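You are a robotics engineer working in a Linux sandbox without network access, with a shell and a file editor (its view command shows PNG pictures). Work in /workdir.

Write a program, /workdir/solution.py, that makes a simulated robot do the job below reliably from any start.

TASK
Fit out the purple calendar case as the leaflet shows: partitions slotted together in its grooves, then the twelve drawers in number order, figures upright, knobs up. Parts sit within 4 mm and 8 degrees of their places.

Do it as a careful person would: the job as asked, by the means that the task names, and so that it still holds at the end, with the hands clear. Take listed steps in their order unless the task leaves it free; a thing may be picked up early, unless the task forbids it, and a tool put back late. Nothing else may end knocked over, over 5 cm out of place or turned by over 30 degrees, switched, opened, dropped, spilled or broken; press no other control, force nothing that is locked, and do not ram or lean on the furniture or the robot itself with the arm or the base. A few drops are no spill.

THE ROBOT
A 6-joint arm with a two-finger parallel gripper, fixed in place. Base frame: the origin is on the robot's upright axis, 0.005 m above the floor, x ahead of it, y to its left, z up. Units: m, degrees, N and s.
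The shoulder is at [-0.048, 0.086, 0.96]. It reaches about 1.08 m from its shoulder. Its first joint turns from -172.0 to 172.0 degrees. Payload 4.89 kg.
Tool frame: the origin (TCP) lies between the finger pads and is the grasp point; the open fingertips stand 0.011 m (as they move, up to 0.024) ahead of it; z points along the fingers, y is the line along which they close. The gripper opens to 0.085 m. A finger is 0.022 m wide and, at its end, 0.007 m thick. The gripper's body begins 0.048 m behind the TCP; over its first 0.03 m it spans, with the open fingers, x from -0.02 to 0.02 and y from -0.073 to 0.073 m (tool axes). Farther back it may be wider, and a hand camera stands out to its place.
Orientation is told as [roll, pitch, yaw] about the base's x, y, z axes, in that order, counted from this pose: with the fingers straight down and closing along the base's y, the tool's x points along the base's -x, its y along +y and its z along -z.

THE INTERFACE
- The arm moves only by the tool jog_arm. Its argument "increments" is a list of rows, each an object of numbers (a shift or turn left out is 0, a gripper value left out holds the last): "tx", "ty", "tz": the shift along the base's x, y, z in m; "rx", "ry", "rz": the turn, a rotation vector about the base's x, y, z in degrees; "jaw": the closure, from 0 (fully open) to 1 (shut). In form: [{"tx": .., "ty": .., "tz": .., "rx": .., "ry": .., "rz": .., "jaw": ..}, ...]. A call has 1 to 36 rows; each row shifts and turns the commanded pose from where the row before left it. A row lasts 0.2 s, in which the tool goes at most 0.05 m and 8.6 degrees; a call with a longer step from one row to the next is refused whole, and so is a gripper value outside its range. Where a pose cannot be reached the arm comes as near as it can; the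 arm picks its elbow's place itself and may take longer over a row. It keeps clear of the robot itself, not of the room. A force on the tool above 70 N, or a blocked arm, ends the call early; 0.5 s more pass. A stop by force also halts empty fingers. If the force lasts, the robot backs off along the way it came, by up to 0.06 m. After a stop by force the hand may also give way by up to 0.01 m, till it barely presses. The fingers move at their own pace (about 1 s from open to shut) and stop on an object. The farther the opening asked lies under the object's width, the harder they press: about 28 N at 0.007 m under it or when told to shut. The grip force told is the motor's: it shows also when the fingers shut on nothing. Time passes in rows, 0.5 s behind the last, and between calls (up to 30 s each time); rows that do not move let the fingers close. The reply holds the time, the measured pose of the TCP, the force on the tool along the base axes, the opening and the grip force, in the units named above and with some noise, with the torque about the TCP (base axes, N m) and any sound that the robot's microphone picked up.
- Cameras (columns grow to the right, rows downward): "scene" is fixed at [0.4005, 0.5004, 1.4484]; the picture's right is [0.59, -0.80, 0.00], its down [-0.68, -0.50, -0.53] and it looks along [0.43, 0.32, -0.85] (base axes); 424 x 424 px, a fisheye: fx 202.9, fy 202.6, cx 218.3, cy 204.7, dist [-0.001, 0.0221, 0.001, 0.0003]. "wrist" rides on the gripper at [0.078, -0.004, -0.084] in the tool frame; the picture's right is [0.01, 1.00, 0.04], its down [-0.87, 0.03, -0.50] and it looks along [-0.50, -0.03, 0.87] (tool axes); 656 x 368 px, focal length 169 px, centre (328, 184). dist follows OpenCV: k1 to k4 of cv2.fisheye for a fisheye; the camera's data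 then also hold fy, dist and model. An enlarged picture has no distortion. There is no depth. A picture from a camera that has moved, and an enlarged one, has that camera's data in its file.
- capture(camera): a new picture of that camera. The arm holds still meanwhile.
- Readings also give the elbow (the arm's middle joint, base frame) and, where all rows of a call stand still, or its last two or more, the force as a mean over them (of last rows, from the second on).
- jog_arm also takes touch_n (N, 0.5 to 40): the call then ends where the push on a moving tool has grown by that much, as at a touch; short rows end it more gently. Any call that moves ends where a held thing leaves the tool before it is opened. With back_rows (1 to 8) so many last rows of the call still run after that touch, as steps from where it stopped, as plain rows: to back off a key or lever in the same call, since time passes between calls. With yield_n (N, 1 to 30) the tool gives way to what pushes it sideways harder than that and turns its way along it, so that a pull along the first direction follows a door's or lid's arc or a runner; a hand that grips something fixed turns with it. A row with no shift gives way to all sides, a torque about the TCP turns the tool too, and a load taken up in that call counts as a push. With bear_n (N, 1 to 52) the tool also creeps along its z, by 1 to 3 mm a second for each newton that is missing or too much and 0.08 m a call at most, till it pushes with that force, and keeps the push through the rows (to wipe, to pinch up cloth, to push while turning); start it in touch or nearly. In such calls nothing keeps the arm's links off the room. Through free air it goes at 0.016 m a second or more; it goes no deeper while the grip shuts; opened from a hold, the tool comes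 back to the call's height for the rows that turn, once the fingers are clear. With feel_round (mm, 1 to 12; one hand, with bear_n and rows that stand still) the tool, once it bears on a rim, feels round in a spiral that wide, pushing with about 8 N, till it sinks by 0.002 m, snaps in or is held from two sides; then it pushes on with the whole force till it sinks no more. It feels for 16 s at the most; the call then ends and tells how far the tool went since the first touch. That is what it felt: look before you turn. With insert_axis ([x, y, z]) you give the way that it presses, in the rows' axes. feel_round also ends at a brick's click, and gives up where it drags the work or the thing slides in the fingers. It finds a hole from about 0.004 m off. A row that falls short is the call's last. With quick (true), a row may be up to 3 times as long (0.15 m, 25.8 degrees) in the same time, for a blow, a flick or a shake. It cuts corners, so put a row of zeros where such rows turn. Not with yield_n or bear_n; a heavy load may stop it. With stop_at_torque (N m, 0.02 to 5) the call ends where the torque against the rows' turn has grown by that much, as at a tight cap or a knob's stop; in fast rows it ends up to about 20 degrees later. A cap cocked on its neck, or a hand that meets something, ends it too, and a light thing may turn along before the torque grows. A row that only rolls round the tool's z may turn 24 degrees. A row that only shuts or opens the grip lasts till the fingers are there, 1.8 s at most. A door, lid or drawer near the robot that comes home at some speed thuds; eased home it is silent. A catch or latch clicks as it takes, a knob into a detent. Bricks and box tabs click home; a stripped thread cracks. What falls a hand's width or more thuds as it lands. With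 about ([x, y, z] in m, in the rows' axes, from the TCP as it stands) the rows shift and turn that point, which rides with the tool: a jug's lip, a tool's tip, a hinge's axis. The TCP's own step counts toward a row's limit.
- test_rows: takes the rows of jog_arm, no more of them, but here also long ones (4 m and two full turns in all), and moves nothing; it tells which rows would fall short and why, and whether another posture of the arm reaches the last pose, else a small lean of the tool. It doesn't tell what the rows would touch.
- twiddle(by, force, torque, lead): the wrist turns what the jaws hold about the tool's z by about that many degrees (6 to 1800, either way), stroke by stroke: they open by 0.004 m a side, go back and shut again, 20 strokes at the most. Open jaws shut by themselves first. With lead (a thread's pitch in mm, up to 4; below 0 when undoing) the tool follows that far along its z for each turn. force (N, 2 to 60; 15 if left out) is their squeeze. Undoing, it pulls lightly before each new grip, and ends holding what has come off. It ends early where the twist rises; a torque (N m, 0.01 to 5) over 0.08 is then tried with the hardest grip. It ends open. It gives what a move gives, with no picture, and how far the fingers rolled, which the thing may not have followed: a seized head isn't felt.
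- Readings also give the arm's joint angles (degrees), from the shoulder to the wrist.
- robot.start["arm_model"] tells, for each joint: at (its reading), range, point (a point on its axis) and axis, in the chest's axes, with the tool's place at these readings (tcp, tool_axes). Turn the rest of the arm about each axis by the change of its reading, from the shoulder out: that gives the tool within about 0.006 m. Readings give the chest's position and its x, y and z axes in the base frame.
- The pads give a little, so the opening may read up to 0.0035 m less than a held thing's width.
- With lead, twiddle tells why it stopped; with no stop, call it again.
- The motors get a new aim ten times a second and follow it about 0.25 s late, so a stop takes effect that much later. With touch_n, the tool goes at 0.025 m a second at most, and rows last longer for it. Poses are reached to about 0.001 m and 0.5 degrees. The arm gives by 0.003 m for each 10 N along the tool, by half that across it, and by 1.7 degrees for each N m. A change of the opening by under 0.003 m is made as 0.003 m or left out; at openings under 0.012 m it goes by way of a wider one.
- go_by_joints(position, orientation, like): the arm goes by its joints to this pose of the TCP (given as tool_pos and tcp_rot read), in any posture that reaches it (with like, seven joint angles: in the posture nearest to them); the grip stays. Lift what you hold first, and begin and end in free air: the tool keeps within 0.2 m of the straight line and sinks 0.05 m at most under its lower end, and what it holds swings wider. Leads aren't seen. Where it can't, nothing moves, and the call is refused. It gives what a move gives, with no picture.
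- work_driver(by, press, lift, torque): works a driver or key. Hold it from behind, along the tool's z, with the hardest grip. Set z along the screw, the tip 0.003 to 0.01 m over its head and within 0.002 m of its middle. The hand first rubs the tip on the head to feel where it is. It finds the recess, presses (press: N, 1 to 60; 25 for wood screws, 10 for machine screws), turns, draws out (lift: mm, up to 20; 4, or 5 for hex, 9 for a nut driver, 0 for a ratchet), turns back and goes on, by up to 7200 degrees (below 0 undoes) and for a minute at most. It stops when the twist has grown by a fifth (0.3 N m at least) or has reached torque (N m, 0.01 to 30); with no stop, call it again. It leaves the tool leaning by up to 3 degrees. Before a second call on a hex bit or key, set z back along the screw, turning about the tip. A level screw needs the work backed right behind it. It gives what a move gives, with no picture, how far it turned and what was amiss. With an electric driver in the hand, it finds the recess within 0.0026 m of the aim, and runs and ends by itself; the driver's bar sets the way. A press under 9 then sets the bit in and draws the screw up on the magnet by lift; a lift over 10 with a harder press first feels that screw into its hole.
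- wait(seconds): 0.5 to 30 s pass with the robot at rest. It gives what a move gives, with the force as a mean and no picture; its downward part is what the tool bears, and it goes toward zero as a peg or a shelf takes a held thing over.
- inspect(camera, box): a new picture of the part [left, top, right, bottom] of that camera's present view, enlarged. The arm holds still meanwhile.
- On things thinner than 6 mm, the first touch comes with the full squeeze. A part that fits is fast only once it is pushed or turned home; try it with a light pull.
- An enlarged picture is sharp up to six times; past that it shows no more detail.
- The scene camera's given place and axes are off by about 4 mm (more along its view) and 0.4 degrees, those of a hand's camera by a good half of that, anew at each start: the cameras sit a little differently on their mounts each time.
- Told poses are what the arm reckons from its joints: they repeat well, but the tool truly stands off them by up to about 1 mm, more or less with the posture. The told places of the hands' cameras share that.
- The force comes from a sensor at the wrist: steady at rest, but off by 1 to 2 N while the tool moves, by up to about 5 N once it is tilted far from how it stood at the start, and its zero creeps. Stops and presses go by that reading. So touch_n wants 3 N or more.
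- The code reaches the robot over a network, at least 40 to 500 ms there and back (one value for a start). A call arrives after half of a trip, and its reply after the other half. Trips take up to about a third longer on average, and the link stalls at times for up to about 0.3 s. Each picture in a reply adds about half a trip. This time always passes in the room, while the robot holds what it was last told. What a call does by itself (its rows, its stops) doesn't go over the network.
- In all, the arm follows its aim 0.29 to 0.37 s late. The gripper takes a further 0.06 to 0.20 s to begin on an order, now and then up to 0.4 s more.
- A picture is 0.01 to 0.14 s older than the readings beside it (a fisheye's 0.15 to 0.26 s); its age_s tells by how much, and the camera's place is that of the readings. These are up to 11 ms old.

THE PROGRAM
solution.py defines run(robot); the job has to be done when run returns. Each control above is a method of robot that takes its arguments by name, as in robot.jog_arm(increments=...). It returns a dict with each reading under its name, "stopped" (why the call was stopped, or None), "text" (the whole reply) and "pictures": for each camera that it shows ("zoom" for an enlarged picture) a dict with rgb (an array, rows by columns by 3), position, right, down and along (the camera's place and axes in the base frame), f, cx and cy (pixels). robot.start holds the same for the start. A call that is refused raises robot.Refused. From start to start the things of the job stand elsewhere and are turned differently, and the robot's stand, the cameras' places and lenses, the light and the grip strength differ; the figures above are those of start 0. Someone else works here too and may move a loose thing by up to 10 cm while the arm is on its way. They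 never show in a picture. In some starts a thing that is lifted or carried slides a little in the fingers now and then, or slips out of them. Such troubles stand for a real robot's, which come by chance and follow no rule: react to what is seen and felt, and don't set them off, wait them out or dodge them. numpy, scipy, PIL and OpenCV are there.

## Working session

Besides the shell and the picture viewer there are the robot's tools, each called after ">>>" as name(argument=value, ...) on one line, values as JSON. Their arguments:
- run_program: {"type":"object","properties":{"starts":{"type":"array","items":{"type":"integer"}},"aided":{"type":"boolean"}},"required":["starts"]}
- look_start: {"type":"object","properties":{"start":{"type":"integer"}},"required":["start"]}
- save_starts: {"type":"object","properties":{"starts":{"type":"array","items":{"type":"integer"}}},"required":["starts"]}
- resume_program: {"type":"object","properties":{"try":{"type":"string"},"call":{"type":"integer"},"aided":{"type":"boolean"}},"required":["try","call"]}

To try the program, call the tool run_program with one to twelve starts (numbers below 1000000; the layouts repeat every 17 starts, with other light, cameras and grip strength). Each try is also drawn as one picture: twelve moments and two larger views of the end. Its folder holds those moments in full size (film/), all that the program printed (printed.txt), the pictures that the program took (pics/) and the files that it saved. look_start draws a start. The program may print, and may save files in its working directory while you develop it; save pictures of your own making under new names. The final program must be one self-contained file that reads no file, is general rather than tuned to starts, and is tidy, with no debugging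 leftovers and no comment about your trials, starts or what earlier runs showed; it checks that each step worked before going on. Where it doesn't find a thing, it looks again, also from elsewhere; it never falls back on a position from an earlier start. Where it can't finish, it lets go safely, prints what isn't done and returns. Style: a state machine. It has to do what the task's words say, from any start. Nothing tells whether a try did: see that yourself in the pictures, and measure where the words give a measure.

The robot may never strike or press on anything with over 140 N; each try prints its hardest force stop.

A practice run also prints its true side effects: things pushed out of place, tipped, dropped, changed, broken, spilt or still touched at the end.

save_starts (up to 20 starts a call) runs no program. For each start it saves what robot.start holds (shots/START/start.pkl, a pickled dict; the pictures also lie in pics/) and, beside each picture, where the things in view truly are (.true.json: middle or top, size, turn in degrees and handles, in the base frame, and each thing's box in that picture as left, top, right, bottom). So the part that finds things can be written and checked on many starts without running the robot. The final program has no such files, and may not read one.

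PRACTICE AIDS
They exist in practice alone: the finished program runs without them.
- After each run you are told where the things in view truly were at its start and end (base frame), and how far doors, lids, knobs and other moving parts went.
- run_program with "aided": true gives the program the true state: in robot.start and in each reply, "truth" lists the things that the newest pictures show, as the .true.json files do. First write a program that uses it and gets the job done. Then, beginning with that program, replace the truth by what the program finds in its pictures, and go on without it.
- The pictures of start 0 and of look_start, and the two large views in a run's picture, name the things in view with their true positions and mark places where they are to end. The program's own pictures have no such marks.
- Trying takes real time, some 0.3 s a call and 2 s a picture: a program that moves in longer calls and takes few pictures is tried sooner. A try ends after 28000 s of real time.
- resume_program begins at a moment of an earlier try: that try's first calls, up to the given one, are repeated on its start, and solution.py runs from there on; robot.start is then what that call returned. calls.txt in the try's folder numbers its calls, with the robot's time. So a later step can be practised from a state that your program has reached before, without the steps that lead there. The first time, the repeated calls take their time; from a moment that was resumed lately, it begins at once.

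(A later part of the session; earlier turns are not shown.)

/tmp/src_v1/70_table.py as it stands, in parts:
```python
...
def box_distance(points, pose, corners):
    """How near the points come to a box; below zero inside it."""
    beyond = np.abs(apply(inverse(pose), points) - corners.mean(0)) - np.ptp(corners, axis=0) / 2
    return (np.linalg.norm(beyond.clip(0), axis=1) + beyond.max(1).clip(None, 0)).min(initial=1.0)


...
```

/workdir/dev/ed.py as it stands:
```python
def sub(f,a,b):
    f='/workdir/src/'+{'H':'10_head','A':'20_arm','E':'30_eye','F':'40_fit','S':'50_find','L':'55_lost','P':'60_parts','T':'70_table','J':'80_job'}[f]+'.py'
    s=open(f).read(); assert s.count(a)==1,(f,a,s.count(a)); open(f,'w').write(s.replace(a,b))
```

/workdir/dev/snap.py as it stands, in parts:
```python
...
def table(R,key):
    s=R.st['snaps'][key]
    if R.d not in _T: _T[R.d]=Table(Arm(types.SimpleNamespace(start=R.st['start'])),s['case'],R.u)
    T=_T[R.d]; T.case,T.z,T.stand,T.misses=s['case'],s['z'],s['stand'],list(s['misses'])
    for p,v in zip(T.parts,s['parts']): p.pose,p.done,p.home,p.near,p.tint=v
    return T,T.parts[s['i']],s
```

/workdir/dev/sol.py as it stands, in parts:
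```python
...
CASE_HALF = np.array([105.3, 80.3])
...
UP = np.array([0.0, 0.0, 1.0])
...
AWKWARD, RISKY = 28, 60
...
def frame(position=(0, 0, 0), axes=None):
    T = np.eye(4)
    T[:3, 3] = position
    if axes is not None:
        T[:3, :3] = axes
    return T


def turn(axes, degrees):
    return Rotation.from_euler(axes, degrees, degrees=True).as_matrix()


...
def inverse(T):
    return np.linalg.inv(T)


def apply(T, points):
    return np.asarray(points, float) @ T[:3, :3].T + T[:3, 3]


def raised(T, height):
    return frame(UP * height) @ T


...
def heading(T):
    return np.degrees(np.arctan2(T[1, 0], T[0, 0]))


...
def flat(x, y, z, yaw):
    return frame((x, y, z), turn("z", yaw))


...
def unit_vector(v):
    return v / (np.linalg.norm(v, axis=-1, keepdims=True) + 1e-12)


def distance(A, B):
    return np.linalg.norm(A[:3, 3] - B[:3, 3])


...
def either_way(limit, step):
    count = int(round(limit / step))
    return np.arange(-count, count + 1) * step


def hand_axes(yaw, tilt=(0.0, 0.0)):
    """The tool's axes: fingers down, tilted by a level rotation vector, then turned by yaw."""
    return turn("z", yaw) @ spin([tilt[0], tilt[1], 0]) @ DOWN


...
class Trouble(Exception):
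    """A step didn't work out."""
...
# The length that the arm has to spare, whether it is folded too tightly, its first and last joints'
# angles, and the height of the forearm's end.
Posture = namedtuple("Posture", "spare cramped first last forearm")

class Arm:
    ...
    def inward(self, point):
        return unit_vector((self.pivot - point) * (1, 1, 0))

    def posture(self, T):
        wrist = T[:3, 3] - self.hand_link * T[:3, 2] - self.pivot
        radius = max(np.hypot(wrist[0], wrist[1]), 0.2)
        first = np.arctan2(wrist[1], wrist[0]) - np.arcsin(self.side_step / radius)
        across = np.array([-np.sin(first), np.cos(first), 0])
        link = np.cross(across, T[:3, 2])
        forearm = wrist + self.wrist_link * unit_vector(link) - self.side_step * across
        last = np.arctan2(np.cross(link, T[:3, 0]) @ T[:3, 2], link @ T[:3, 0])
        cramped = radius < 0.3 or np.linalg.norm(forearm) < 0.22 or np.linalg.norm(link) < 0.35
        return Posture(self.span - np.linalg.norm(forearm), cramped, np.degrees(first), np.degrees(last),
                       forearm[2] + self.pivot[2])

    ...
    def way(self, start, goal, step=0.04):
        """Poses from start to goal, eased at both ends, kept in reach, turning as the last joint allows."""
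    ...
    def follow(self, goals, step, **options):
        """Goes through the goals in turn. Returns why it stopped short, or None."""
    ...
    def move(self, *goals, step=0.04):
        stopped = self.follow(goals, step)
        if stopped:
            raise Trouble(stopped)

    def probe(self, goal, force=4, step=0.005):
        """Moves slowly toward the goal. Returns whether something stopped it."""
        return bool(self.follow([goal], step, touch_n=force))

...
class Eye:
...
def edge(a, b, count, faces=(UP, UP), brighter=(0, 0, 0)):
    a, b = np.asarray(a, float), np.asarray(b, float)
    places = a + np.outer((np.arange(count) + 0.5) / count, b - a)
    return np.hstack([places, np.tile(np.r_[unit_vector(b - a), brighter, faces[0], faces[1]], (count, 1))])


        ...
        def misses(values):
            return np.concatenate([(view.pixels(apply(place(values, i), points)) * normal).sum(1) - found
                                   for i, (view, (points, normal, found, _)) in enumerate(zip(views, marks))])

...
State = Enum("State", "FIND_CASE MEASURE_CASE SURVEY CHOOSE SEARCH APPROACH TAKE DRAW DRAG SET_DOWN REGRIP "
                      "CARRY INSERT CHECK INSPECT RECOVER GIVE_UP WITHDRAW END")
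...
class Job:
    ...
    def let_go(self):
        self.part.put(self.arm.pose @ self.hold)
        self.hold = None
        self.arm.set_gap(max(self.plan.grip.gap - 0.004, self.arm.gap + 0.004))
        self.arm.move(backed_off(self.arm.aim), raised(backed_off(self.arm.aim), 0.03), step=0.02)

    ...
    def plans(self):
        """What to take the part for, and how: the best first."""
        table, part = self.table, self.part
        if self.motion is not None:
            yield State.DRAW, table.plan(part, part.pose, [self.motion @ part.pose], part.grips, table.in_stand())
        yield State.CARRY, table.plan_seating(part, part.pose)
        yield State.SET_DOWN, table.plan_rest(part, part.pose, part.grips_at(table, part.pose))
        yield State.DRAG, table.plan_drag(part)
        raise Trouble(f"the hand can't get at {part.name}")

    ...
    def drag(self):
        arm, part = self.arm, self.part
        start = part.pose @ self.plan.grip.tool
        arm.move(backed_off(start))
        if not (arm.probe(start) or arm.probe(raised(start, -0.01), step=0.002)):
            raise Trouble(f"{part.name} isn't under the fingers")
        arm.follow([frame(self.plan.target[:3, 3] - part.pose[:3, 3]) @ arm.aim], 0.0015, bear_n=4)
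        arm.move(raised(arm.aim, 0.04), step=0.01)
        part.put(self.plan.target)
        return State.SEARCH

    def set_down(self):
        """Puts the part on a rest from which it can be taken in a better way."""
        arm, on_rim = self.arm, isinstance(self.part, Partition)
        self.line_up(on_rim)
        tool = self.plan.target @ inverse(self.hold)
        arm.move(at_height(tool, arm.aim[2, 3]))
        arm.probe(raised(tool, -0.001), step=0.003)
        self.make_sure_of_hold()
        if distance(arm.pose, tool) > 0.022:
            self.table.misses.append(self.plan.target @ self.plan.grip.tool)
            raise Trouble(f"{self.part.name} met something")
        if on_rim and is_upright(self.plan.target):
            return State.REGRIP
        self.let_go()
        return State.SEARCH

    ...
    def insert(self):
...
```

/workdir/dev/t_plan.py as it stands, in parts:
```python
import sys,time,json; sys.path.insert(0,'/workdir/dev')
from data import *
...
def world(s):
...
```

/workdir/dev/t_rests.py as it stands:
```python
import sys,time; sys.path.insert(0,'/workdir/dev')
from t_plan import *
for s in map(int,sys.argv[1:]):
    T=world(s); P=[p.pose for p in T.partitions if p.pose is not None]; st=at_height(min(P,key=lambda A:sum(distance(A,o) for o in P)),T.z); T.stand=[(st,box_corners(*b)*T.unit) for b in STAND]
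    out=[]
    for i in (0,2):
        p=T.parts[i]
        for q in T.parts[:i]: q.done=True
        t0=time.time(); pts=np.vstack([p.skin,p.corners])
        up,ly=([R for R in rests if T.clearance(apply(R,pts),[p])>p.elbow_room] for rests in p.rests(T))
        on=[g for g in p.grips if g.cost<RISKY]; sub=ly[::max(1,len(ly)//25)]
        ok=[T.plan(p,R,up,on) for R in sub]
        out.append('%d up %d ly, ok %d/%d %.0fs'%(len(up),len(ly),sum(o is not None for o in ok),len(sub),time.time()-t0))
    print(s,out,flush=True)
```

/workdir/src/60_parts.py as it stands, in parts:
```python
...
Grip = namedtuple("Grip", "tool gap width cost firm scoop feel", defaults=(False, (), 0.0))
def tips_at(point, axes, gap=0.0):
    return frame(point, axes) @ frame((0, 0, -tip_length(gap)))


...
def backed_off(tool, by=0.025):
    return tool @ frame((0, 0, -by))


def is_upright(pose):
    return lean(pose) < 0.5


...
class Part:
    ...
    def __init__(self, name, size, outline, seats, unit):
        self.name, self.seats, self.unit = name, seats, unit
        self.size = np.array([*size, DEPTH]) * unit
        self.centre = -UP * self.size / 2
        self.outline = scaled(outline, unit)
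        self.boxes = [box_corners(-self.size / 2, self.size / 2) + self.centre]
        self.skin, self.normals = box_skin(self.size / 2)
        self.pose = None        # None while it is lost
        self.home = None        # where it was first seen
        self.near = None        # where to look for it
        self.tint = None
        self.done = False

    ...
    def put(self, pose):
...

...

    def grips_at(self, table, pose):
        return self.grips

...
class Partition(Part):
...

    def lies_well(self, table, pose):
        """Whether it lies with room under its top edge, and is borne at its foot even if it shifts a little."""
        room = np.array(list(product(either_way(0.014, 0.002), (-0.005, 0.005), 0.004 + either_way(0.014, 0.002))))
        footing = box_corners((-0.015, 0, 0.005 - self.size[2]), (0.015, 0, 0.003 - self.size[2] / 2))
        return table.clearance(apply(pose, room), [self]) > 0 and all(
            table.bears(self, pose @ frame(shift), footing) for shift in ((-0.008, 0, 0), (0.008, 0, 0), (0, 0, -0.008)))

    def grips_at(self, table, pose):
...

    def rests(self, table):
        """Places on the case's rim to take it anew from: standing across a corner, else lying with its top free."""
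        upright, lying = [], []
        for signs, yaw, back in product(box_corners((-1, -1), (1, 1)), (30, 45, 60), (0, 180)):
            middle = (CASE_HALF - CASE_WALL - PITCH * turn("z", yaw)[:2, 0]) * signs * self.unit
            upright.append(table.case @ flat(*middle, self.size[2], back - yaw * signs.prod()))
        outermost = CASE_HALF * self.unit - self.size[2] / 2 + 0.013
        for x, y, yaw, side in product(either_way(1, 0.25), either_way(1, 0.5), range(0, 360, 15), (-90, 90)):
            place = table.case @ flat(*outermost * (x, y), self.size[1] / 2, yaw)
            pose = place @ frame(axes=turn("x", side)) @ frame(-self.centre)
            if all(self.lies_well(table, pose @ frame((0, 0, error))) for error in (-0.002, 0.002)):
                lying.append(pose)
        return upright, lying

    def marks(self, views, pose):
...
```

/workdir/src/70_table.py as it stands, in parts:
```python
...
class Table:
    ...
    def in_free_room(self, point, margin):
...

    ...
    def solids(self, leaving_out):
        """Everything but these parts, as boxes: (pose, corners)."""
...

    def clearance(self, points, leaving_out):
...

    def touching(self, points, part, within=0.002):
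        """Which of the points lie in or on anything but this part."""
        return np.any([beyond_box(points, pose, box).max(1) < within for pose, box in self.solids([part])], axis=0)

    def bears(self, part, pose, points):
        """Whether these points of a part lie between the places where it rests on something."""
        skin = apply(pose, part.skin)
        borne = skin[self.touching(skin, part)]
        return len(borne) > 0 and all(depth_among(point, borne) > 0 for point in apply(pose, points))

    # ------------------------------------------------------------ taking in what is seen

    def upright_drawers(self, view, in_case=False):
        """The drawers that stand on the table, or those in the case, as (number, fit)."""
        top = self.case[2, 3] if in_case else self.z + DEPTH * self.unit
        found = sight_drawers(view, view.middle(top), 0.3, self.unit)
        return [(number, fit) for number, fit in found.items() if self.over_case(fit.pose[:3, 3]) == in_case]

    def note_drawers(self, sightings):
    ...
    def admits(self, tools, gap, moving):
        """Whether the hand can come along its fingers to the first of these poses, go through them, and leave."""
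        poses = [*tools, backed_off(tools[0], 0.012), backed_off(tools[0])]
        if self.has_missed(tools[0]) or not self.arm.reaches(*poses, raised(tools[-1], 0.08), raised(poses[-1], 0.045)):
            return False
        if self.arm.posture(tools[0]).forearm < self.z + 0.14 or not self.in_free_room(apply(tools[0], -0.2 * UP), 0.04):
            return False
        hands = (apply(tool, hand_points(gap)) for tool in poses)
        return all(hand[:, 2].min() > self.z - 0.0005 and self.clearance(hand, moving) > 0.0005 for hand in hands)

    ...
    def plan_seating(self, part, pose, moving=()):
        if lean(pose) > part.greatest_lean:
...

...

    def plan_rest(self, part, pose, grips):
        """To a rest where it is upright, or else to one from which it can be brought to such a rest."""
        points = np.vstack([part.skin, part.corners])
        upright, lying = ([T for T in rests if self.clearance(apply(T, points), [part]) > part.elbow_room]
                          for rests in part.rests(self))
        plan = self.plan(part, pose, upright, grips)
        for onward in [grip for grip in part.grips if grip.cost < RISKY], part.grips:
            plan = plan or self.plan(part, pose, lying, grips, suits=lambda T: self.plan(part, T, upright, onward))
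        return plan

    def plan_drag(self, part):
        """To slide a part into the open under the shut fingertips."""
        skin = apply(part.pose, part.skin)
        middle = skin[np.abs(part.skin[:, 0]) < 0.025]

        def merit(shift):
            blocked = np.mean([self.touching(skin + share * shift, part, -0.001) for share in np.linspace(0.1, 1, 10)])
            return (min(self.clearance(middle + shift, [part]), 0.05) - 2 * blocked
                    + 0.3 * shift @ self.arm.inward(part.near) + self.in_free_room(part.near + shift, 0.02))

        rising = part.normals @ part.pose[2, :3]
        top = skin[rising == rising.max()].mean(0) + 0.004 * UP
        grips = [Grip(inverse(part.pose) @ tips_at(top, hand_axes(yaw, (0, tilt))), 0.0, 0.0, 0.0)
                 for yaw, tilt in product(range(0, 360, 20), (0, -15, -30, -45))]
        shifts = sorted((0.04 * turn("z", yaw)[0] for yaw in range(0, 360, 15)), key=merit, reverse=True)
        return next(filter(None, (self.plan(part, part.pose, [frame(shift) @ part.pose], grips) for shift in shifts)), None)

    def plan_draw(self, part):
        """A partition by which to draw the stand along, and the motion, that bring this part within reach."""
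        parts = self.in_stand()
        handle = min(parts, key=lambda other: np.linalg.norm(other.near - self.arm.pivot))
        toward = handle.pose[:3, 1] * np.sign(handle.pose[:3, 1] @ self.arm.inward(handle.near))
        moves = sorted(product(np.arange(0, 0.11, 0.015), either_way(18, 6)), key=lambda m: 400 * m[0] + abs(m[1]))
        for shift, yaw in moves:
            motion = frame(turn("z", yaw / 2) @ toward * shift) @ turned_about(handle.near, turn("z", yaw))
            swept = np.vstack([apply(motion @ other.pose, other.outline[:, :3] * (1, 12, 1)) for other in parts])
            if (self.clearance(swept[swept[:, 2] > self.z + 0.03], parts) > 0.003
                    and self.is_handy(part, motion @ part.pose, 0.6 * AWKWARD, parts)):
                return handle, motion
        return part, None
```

View /tmp/m.png

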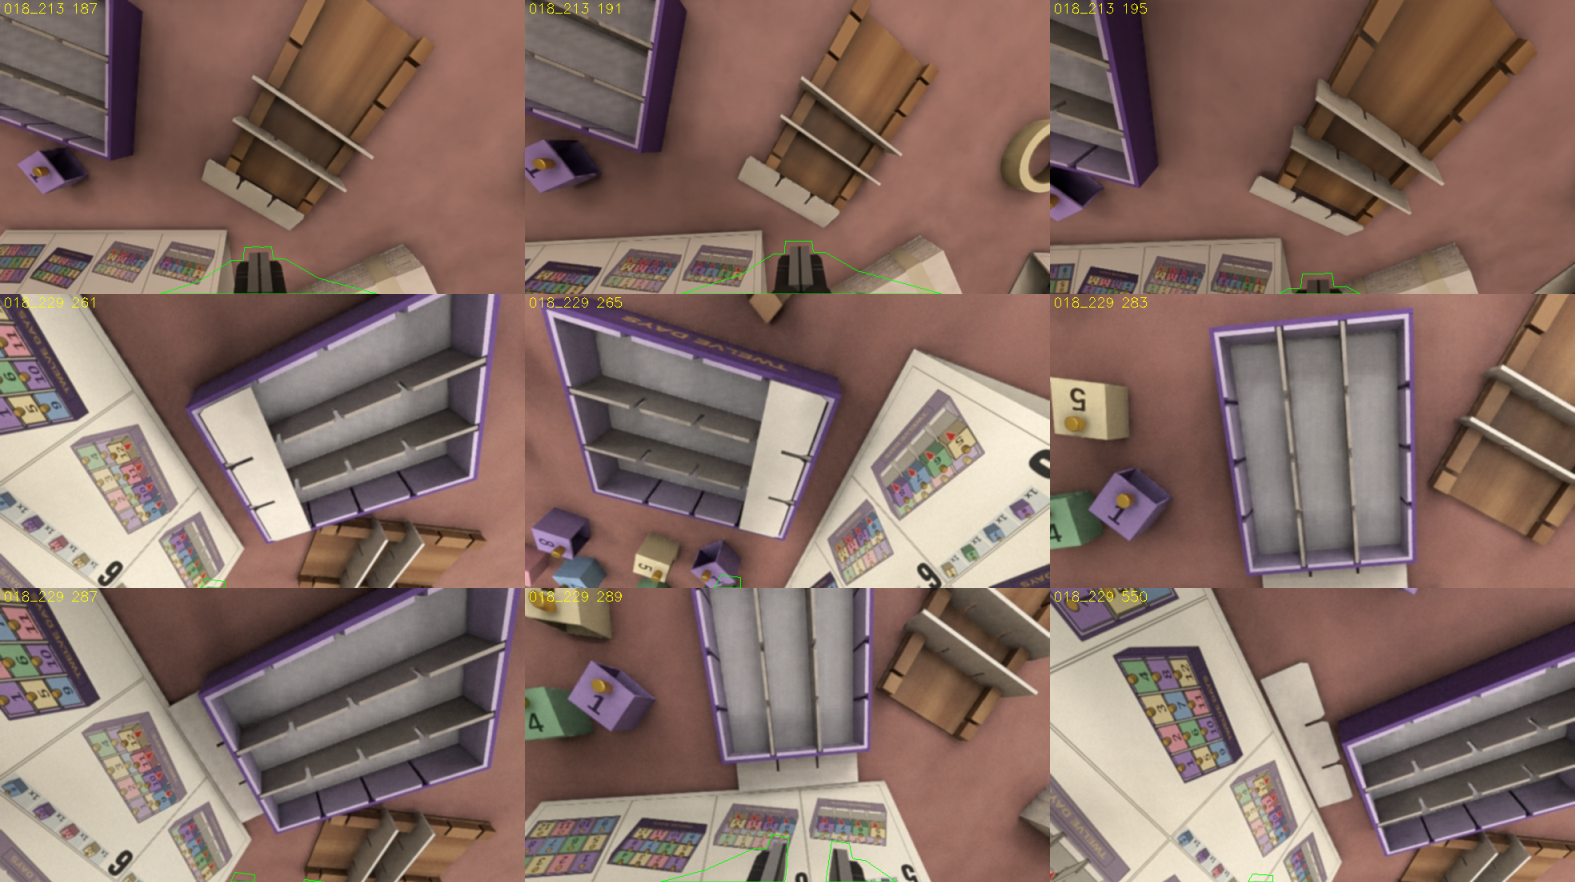

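```bash
cd /workdir && cat > /tmp/e9.py <<'EOF'
import sys; sys.path.insert(0,'/workdir/dev')
from ed import sub
a=open('/workdir/src/60_parts.py').read()
i=a.index('    def lies_well'); j=a.index('    def grips_at(self, table, pose):\n        can_scoop')
a=a[:i]+'''    def lies_well(self, table, pose, margin=0.0):
        """Whether it lies with room under its top edge, and is borne at its foot even if it is pushed that way."""
        room = list(product(either_way(0.014, 0.002), (-0.005, 0.005), 0.004 + either_way(0.014, 0.002)))
        along, beside, foot = either_way(self.size[0] / 2 - 0.004 - margin, 0.002), 0.012 + margin, -self.size[2]
        rows = [(along[side * along > beside], foot - past) for side in (-1, 1) for past in (0, 0.015 + 2 * margin)]
        rows.append((along[np.abs(along) < 0.03], foot / 2 + 0.002))
        borne = [table.touching(apply(pose, np.outer(x, (1, 0, 0)) + z * UP) - 0.004 * UP, self, 0).any() for x, z in rows]
        return all(borne) and table.clearance(apply(pose, room), [self]) > margin

'''+a[j:]
i=a.index('        outermost = CASE_HALF'); j=a.index('        return upright, lying\n')
a=a[:i]+'''        ground = np.array(list(product(either_way(1, 0.025), repeat=2))) * CASE_HALF * self.unit
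        for yaw, aside in product(range(0, 360, 15), either_way(0.06, 0.01)):
            x, y = (ground @ turn("z", yaw)[:2, :2]).T
            for out in [y[np.abs(x - aside) < 0.018].max() + 0.0135] + [0.03, 0.06] * (yaw % 90 == aside == 0):
                pose = table.case @ flat(0, 0, self.size[1] / 2, yaw) @ frame((aside, out, 0), turn("x", -90))
                if self.lies_well(table, pose, 0.002):
                    lying += [pose, pose @ flat(0, 0, 0, 180)]
'''+a[j:]
a=a.replace('''* (yaw % 90 == aside == 0):''','''* int(yaw % 90 == aside == 0):''')
open('/workdir/src/60_parts.py','w').write(a)
a=open('/workdir/src/70_table.py').read()
i=a.index('    def bears'); j=a.index('    # ------------------------------------------------------------ taking in')
a=a[:i]+a[j:]
i=a.index('    def plan_rest'); j=a.index('    def plan_draw')
a=a[:i]+'''    def plan_rest(self, part, pose, grips):
        """To a rest where it is upright, or else to a new one from which it can be brought to such a rest."""
        points = np.vstack([part.skin, part.corners])
        upright, lying = ([T for T in rests if self.clearance(apply(T, points), [part]) > part.elbow_room]
                          for rests in part.rests(self))
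        lying = [T for T in lying if all(distance(T, used) > 0.015 or T[:3, 2] @ used[:3, 2] < 0.9 for used in part.lain)]
        plan = self.plan(part, pose, upright, grips)
        for onward in [grip for grip in part.grips if grip.cost < RISKY], part.grips:
            plan = plan or self.plan(part, pose, lying, grips, suits=lambda rest: all(
                self.plan(part, rest @ frame(error * UP), upright, onward) for error in (-0.002, 0.002)))
        return plan

    def plan_push(self, part):
        """To push a board that slopes off what it leans on, by its upper edge."""
        slope = part.pose[:3, 2] * np.sign(part.pose[2, 2])
        downhill, upper_edge = -unit_vector(slope * (1, 1, 0)), part.near + slope * part.size[2] / 2
        if isinstance(part, Drawer) or slope[2] < 0.2:
            return None
        grips = [Grip(inverse(part.pose) @ tips_at(upper_edge + x * part.pose[:3, 0] - 0.016 * downhill - 0.008 * UP,
                                                   hand_axes(heading(part.pose) + yaw, (0, tilt))), 0.0, 0.0, 300 * abs(x))
                 for x, yaw, tilt in product(either_way(0.02, 0.02), range(0, 360, 90), (0, -20, 20))]
        return self.plan(part, part.pose, [frame(0.045 * downhill) @ part.pose], grips)

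    def plan_drag(self, part):
        """To slide a part into the open under the shut fingertips, away from where grips have failed."""
        skin = apply(part.pose, part.skin)
        middle = skin[np.abs(part.skin[:, 0]) < 0.025]

        def merit(shift):
            blocked = np.mean([self.touching(skin + share * shift, part, -0.001) for share in np.linspace(0.1, 1, 10)])
            away = min([0.15] + [np.linalg.norm(part.near + shift - miss[:3, 3]) for miss in self.misses])
            return (min(self.clearance(middle + shift, [part]), 0.05) - 2 * blocked + away
                    + 0.3 * shift @ self.arm.inward(part.near) + self.in_free_room(part.near + shift, 0.02))

        rising = part.normals @ part.pose[2, :3]
        top = skin[rising == rising.max()].mean(0) + 0.004 * UP
        grips = [Grip(inverse(part.pose) @ tips_at(top, hand_axes(yaw, (0, tilt))), 0.0, 0.0, 0.0, feel=0.01)
                 for yaw, tilt in product(range(0, 360, 20), (0, -15, -30, -45))]
        shifts = sorted((0.04 * turn("z", yaw)[0] for yaw in range(0, 360, 15)), key=merit, reverse=True)
        plans = (self.plan(part, part.pose, [frame(shift) @ part.pose], grips) for shift in shifts)
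        return next(filter(None, plans), None)

'''+a[j:]
open('/workdir/src/70_table.py','w').write(a)
sub('T','''        if self.arm.posture(tools[0]).forearm < self.z + 0.14 or not self.in_free_room(apply(tools[0], -0.2 * UP), 0.04):
            return False
''','''        wrist = self.arm.posture(tools[0]).wrist
        if wrist[0, 2] < self.z + 0.14 and not (wrist[0, 2] > self.z + 0.1 and self.in_free_room(wrist[0], 0.02) and all(
                box_distance(wrist, pose, box) > 0.08 for pose, box in self.solids(moving))):
            return False
        if not self.in_free_room(apply(tools[0], -0.2 * UP), 0.04):
            return False
''')
sub('A','''# angles, and the height of the forearm's end.
Posture = namedtuple("Posture", "spare cramped first last forearm")''','''# angles, and the two ends of the wrist's first joint.
Posture = namedtuple("Posture", "spare cramped first last wrist")''')
sub('A','''forearm[2] + self.pivot[2])''','''self.pivot + forearm + np.outer((self.side_step, 0), across))''')
sub('P','''        self.tint = None
        self.done''','''        self.lain = []          # the rests on which it has been laid
        self.tint = None
        self.done''')
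sub('J','''            return State.REGRIP
        self.let_go()''','''            return State.REGRIP
        self.part.lain.append(self.plan.target)
        self.let_go()''')
sub('J','''        yield State.CARRY, table.plan_seating(part, part.pose)
''','''        if not is_upright(part.pose) and sum(distance(miss, frame(part.near)) < 0.04 for miss in table.misses) > 1:
            yield State.DRAG, table.plan_drag(part)
        yield State.CARRY, table.plan_seating(part, part.pose)
''')
sub('J','''        yield State.DRAG, table.plan_drag(part)
        raise''','''        yield State.DRAG, table.plan_push(part) or table.plan_drag(part)
        raise''')
sub('J','''        arm, part = self.arm, self.part
        start = part.pose @ self.plan.grip.tool
        arm.move(backed_off(start))
        if not (arm.probe(start) or arm.probe(raised(start, -0.01), step=0.002)):
            raise Trouble(f"{part.name} isn't under the fingers")
        arm.follow([frame(self.plan.target[:3, 3] - part.pose[:3, 3]) @ arm.aim], 0.0015, bear_n=4)
        arm.move(raised(arm.aim, 0.04), step=0.01)
        part.put(self.plan.target)
''','''        """Shifts the part with shut fingers, pushing at its edge or bearing on it."""
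        arm, part, grip = self.arm, self.part, self.plan.grip
        start, shift = part.pose @ grip.tool, frame(self.plan.target[:3, 3] - part.pose[:3, 3])
        arm.move(backed_off(start))
        touched = arm.probe(start) or arm.probe(raised(start, -grip.feel), step=0.002)
        if touched and grip.feel:
            arm.follow([shift @ arm.aim], 0.0015, bear_n=4)
        elif touched or grip.feel or arm.probe(shift @ arm.aim, force=6, step=0.003):
            self.table.misses.append(start)
        arm.move(raised(arm.aim, 0.04), step=0.01)
        part.put(self.plan.target)
''')
EOF
python3 /tmp/e9.py && python3 build.py && python3 - <<'EOF'
s=open('/workdir/dev/t_rests.py').read()
s=s.replace("sub=ly[::max(1,len(ly)//25)]","sub=ly[::2][::max(1,len(ly)//80)]").replace("ok=[T.plan(p,R,up,on) for R in sub]","ok=[T.plan(p,R@frame(.002*UP),up,on) and T.plan(p,R@frame(-.002*UP),up,on) for R in sub]")
open('/workdir/dev/t_rests.py','w').write(s)
EOF
(timeout 570 python3 dev/t_rests.py 0 1 2 3 4 5 6 7 8 > /tmp/a.txt 2>&1 & timeout 570 python3 dev/t_rests.py 9 10 11 12 13 14 15 16 > /tmp/b.txt 2>&1; wait); cat /tmp/a.txt /tmp/b.txt; python3 - <<'EOF'
import sys; sys.path.insert(0,'/workdir/dev')
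from t_plan import *
T=world(8); a=T.arm; print(a.hand_link,a.wrist_link,a.side_step,T.z)
for y in (0,30,60): print(a.posture(tips_at((0.64,0.22,T.z+0.036),turn('z',y+10)@turn('y',-57)@hand_axes(90))).wrist-(0,0,T.z))
EOF
```

```text
0 ['24 up 150 ly, ok 12/75 3s', '24 up 266 ly, ok 12/45 3s']
1 ['24 up 132 ly, ok 28/66 4s', '24 up 242 ly, ok 19/41 4s']
2 ['24 up 154 ly, ok 18/77 3s', '24 up 252 ly, ok 2/42 3s']
3 ['24 up 98 ly, ok 23/49 4s', '24 up 172 ly, ok 20/43 4s']
4 ['24 up 148 ly, ok 14/74 4s', '24 up 250 ly, ok 11/42 3s']
5 ['24 up 138 ly, ok 19/69 4s', '24 up 242 ly, ok 13/41 3s']
6 ['24 up 144 ly, ok 39/72 4s', '24 up 320 ly, ok 24/40 4s']
7 ['24 up 144 ly, ok 23/72 4s', '24 up 248 ly, ok 18/42 3s']
8 ['24 up 158 ly, ok 28/79 5s', '24 up 262 ly, ok 16/44 3s']
9 ['24 up 114 ly, ok 38/57 4s', '24 up 240 ly, ok 23/40 3s']
10 ['24 up 148 ly, ok 38/74 5s', '24 up 254 ly, ok 22/43 4s']
11 ['24 up 164 ly, ok 6/41 3s', '24 up 270 ly, ok 6/45 3s']
12 ['24 up 144 ly, ok 27/72 4s', '24 up 248 ly, ok 22/42 3s']
13 ['24 up 130 ly, ok 10/65 4s', '24 up 244 ly, ok 15/41 3s']
14 ['24 up 136 ly, ok 25/68 4s', '24 up 256 ly, ok 14/43 3s']
15 ['24 up 134 ly, ok 19/67 4s', '24 up 230 ly, ok 17/58 4s']
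16 ['24 up 140 ly, ok 17/70 4s', '24 up 238 ly, ok 15/60 4s']
0.24202125 0.10001228000000001 0.13394365 0.7330265906932574
[[0.37 0.17 0.1 ]
 [0.38 0.04 0.1 ]]
[[ 0.4   0.09  0.11]
 [ 0.38 -0.05  0.11]]
[[ 0.47  0.03  0.17]
 [ 0.43 -0.1   0.17]]
```

View /workdir/runs/018_start229/film.png

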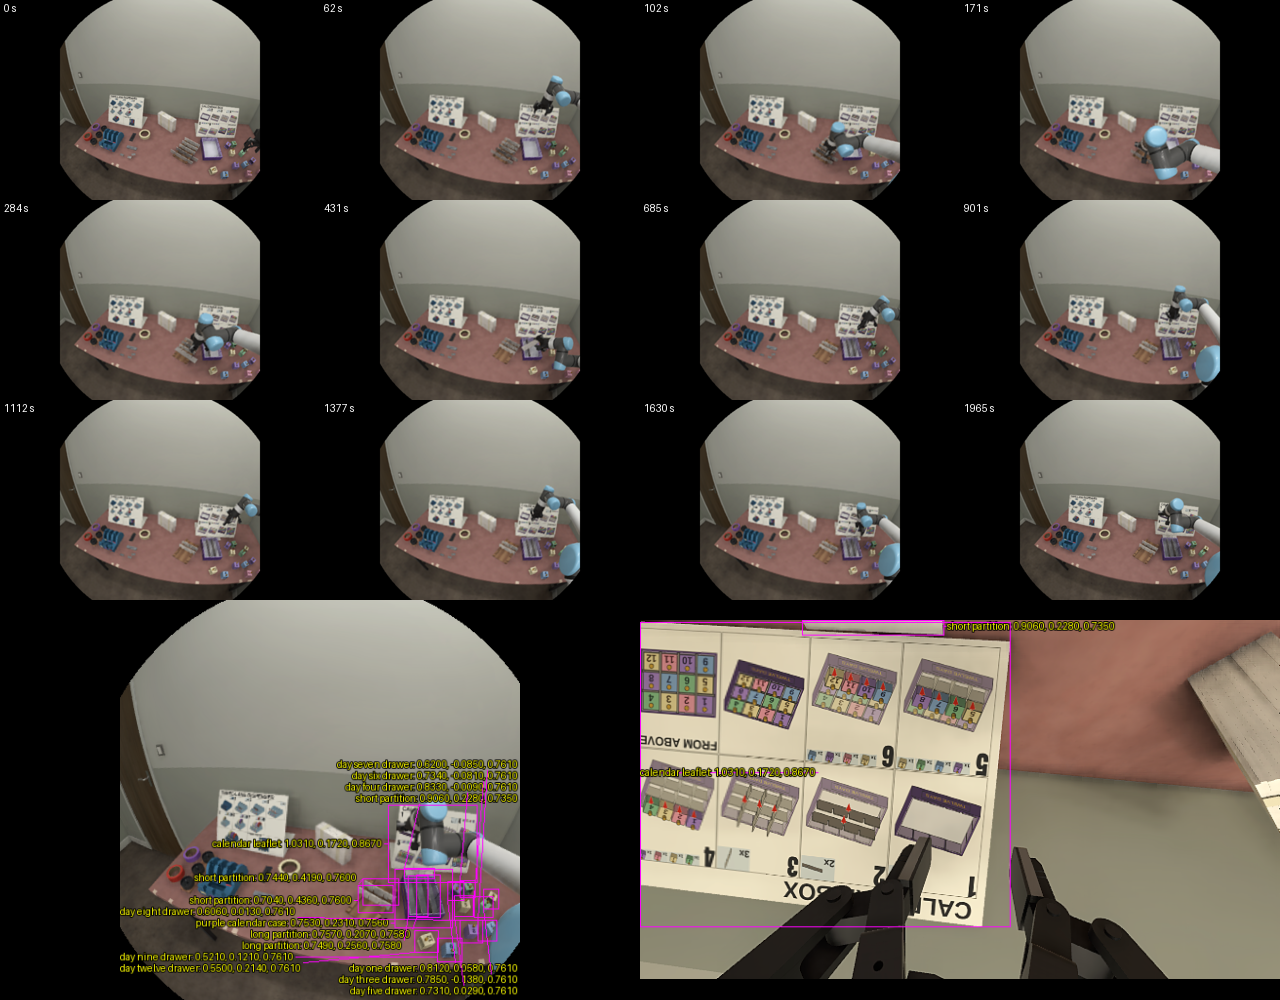

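```bash
cd /workdir && wc -l src/* && ls runs | tail -8 && cat build.py
```

```text
  171 src/10_head.py
  106 src/20_arm.py
  141 src/30_eye.py
  174 src/40_fit.py
  189 src/50_find.py
   48 src/55_lost.py
  288 src/60_parts.py
  241 src/70_table.py
  485 src/80_job.py
 1843 total
017_start231
017_start232
018_start210
018_start213
018_start214
018_start216
018_start225
018_start229
import glob,sys
src='\n\n'.join(open(f).read().rstrip('\n')+'\n' for f in sorted(glob.glob('/workdir/src/*.py')))
open('/workdir/dev/sol.py','w').write(src)
if len(sys.argv)>1 and sys.argv[1]=='final': open('/workdir/solution.py','w').write(src)
elif len(sys.argv)>1:
    open('/workdir/solution.py','w').write(src+'\n\n'+'\n\n'.join(open(f).read() for f in sys.argv[1:]))
```

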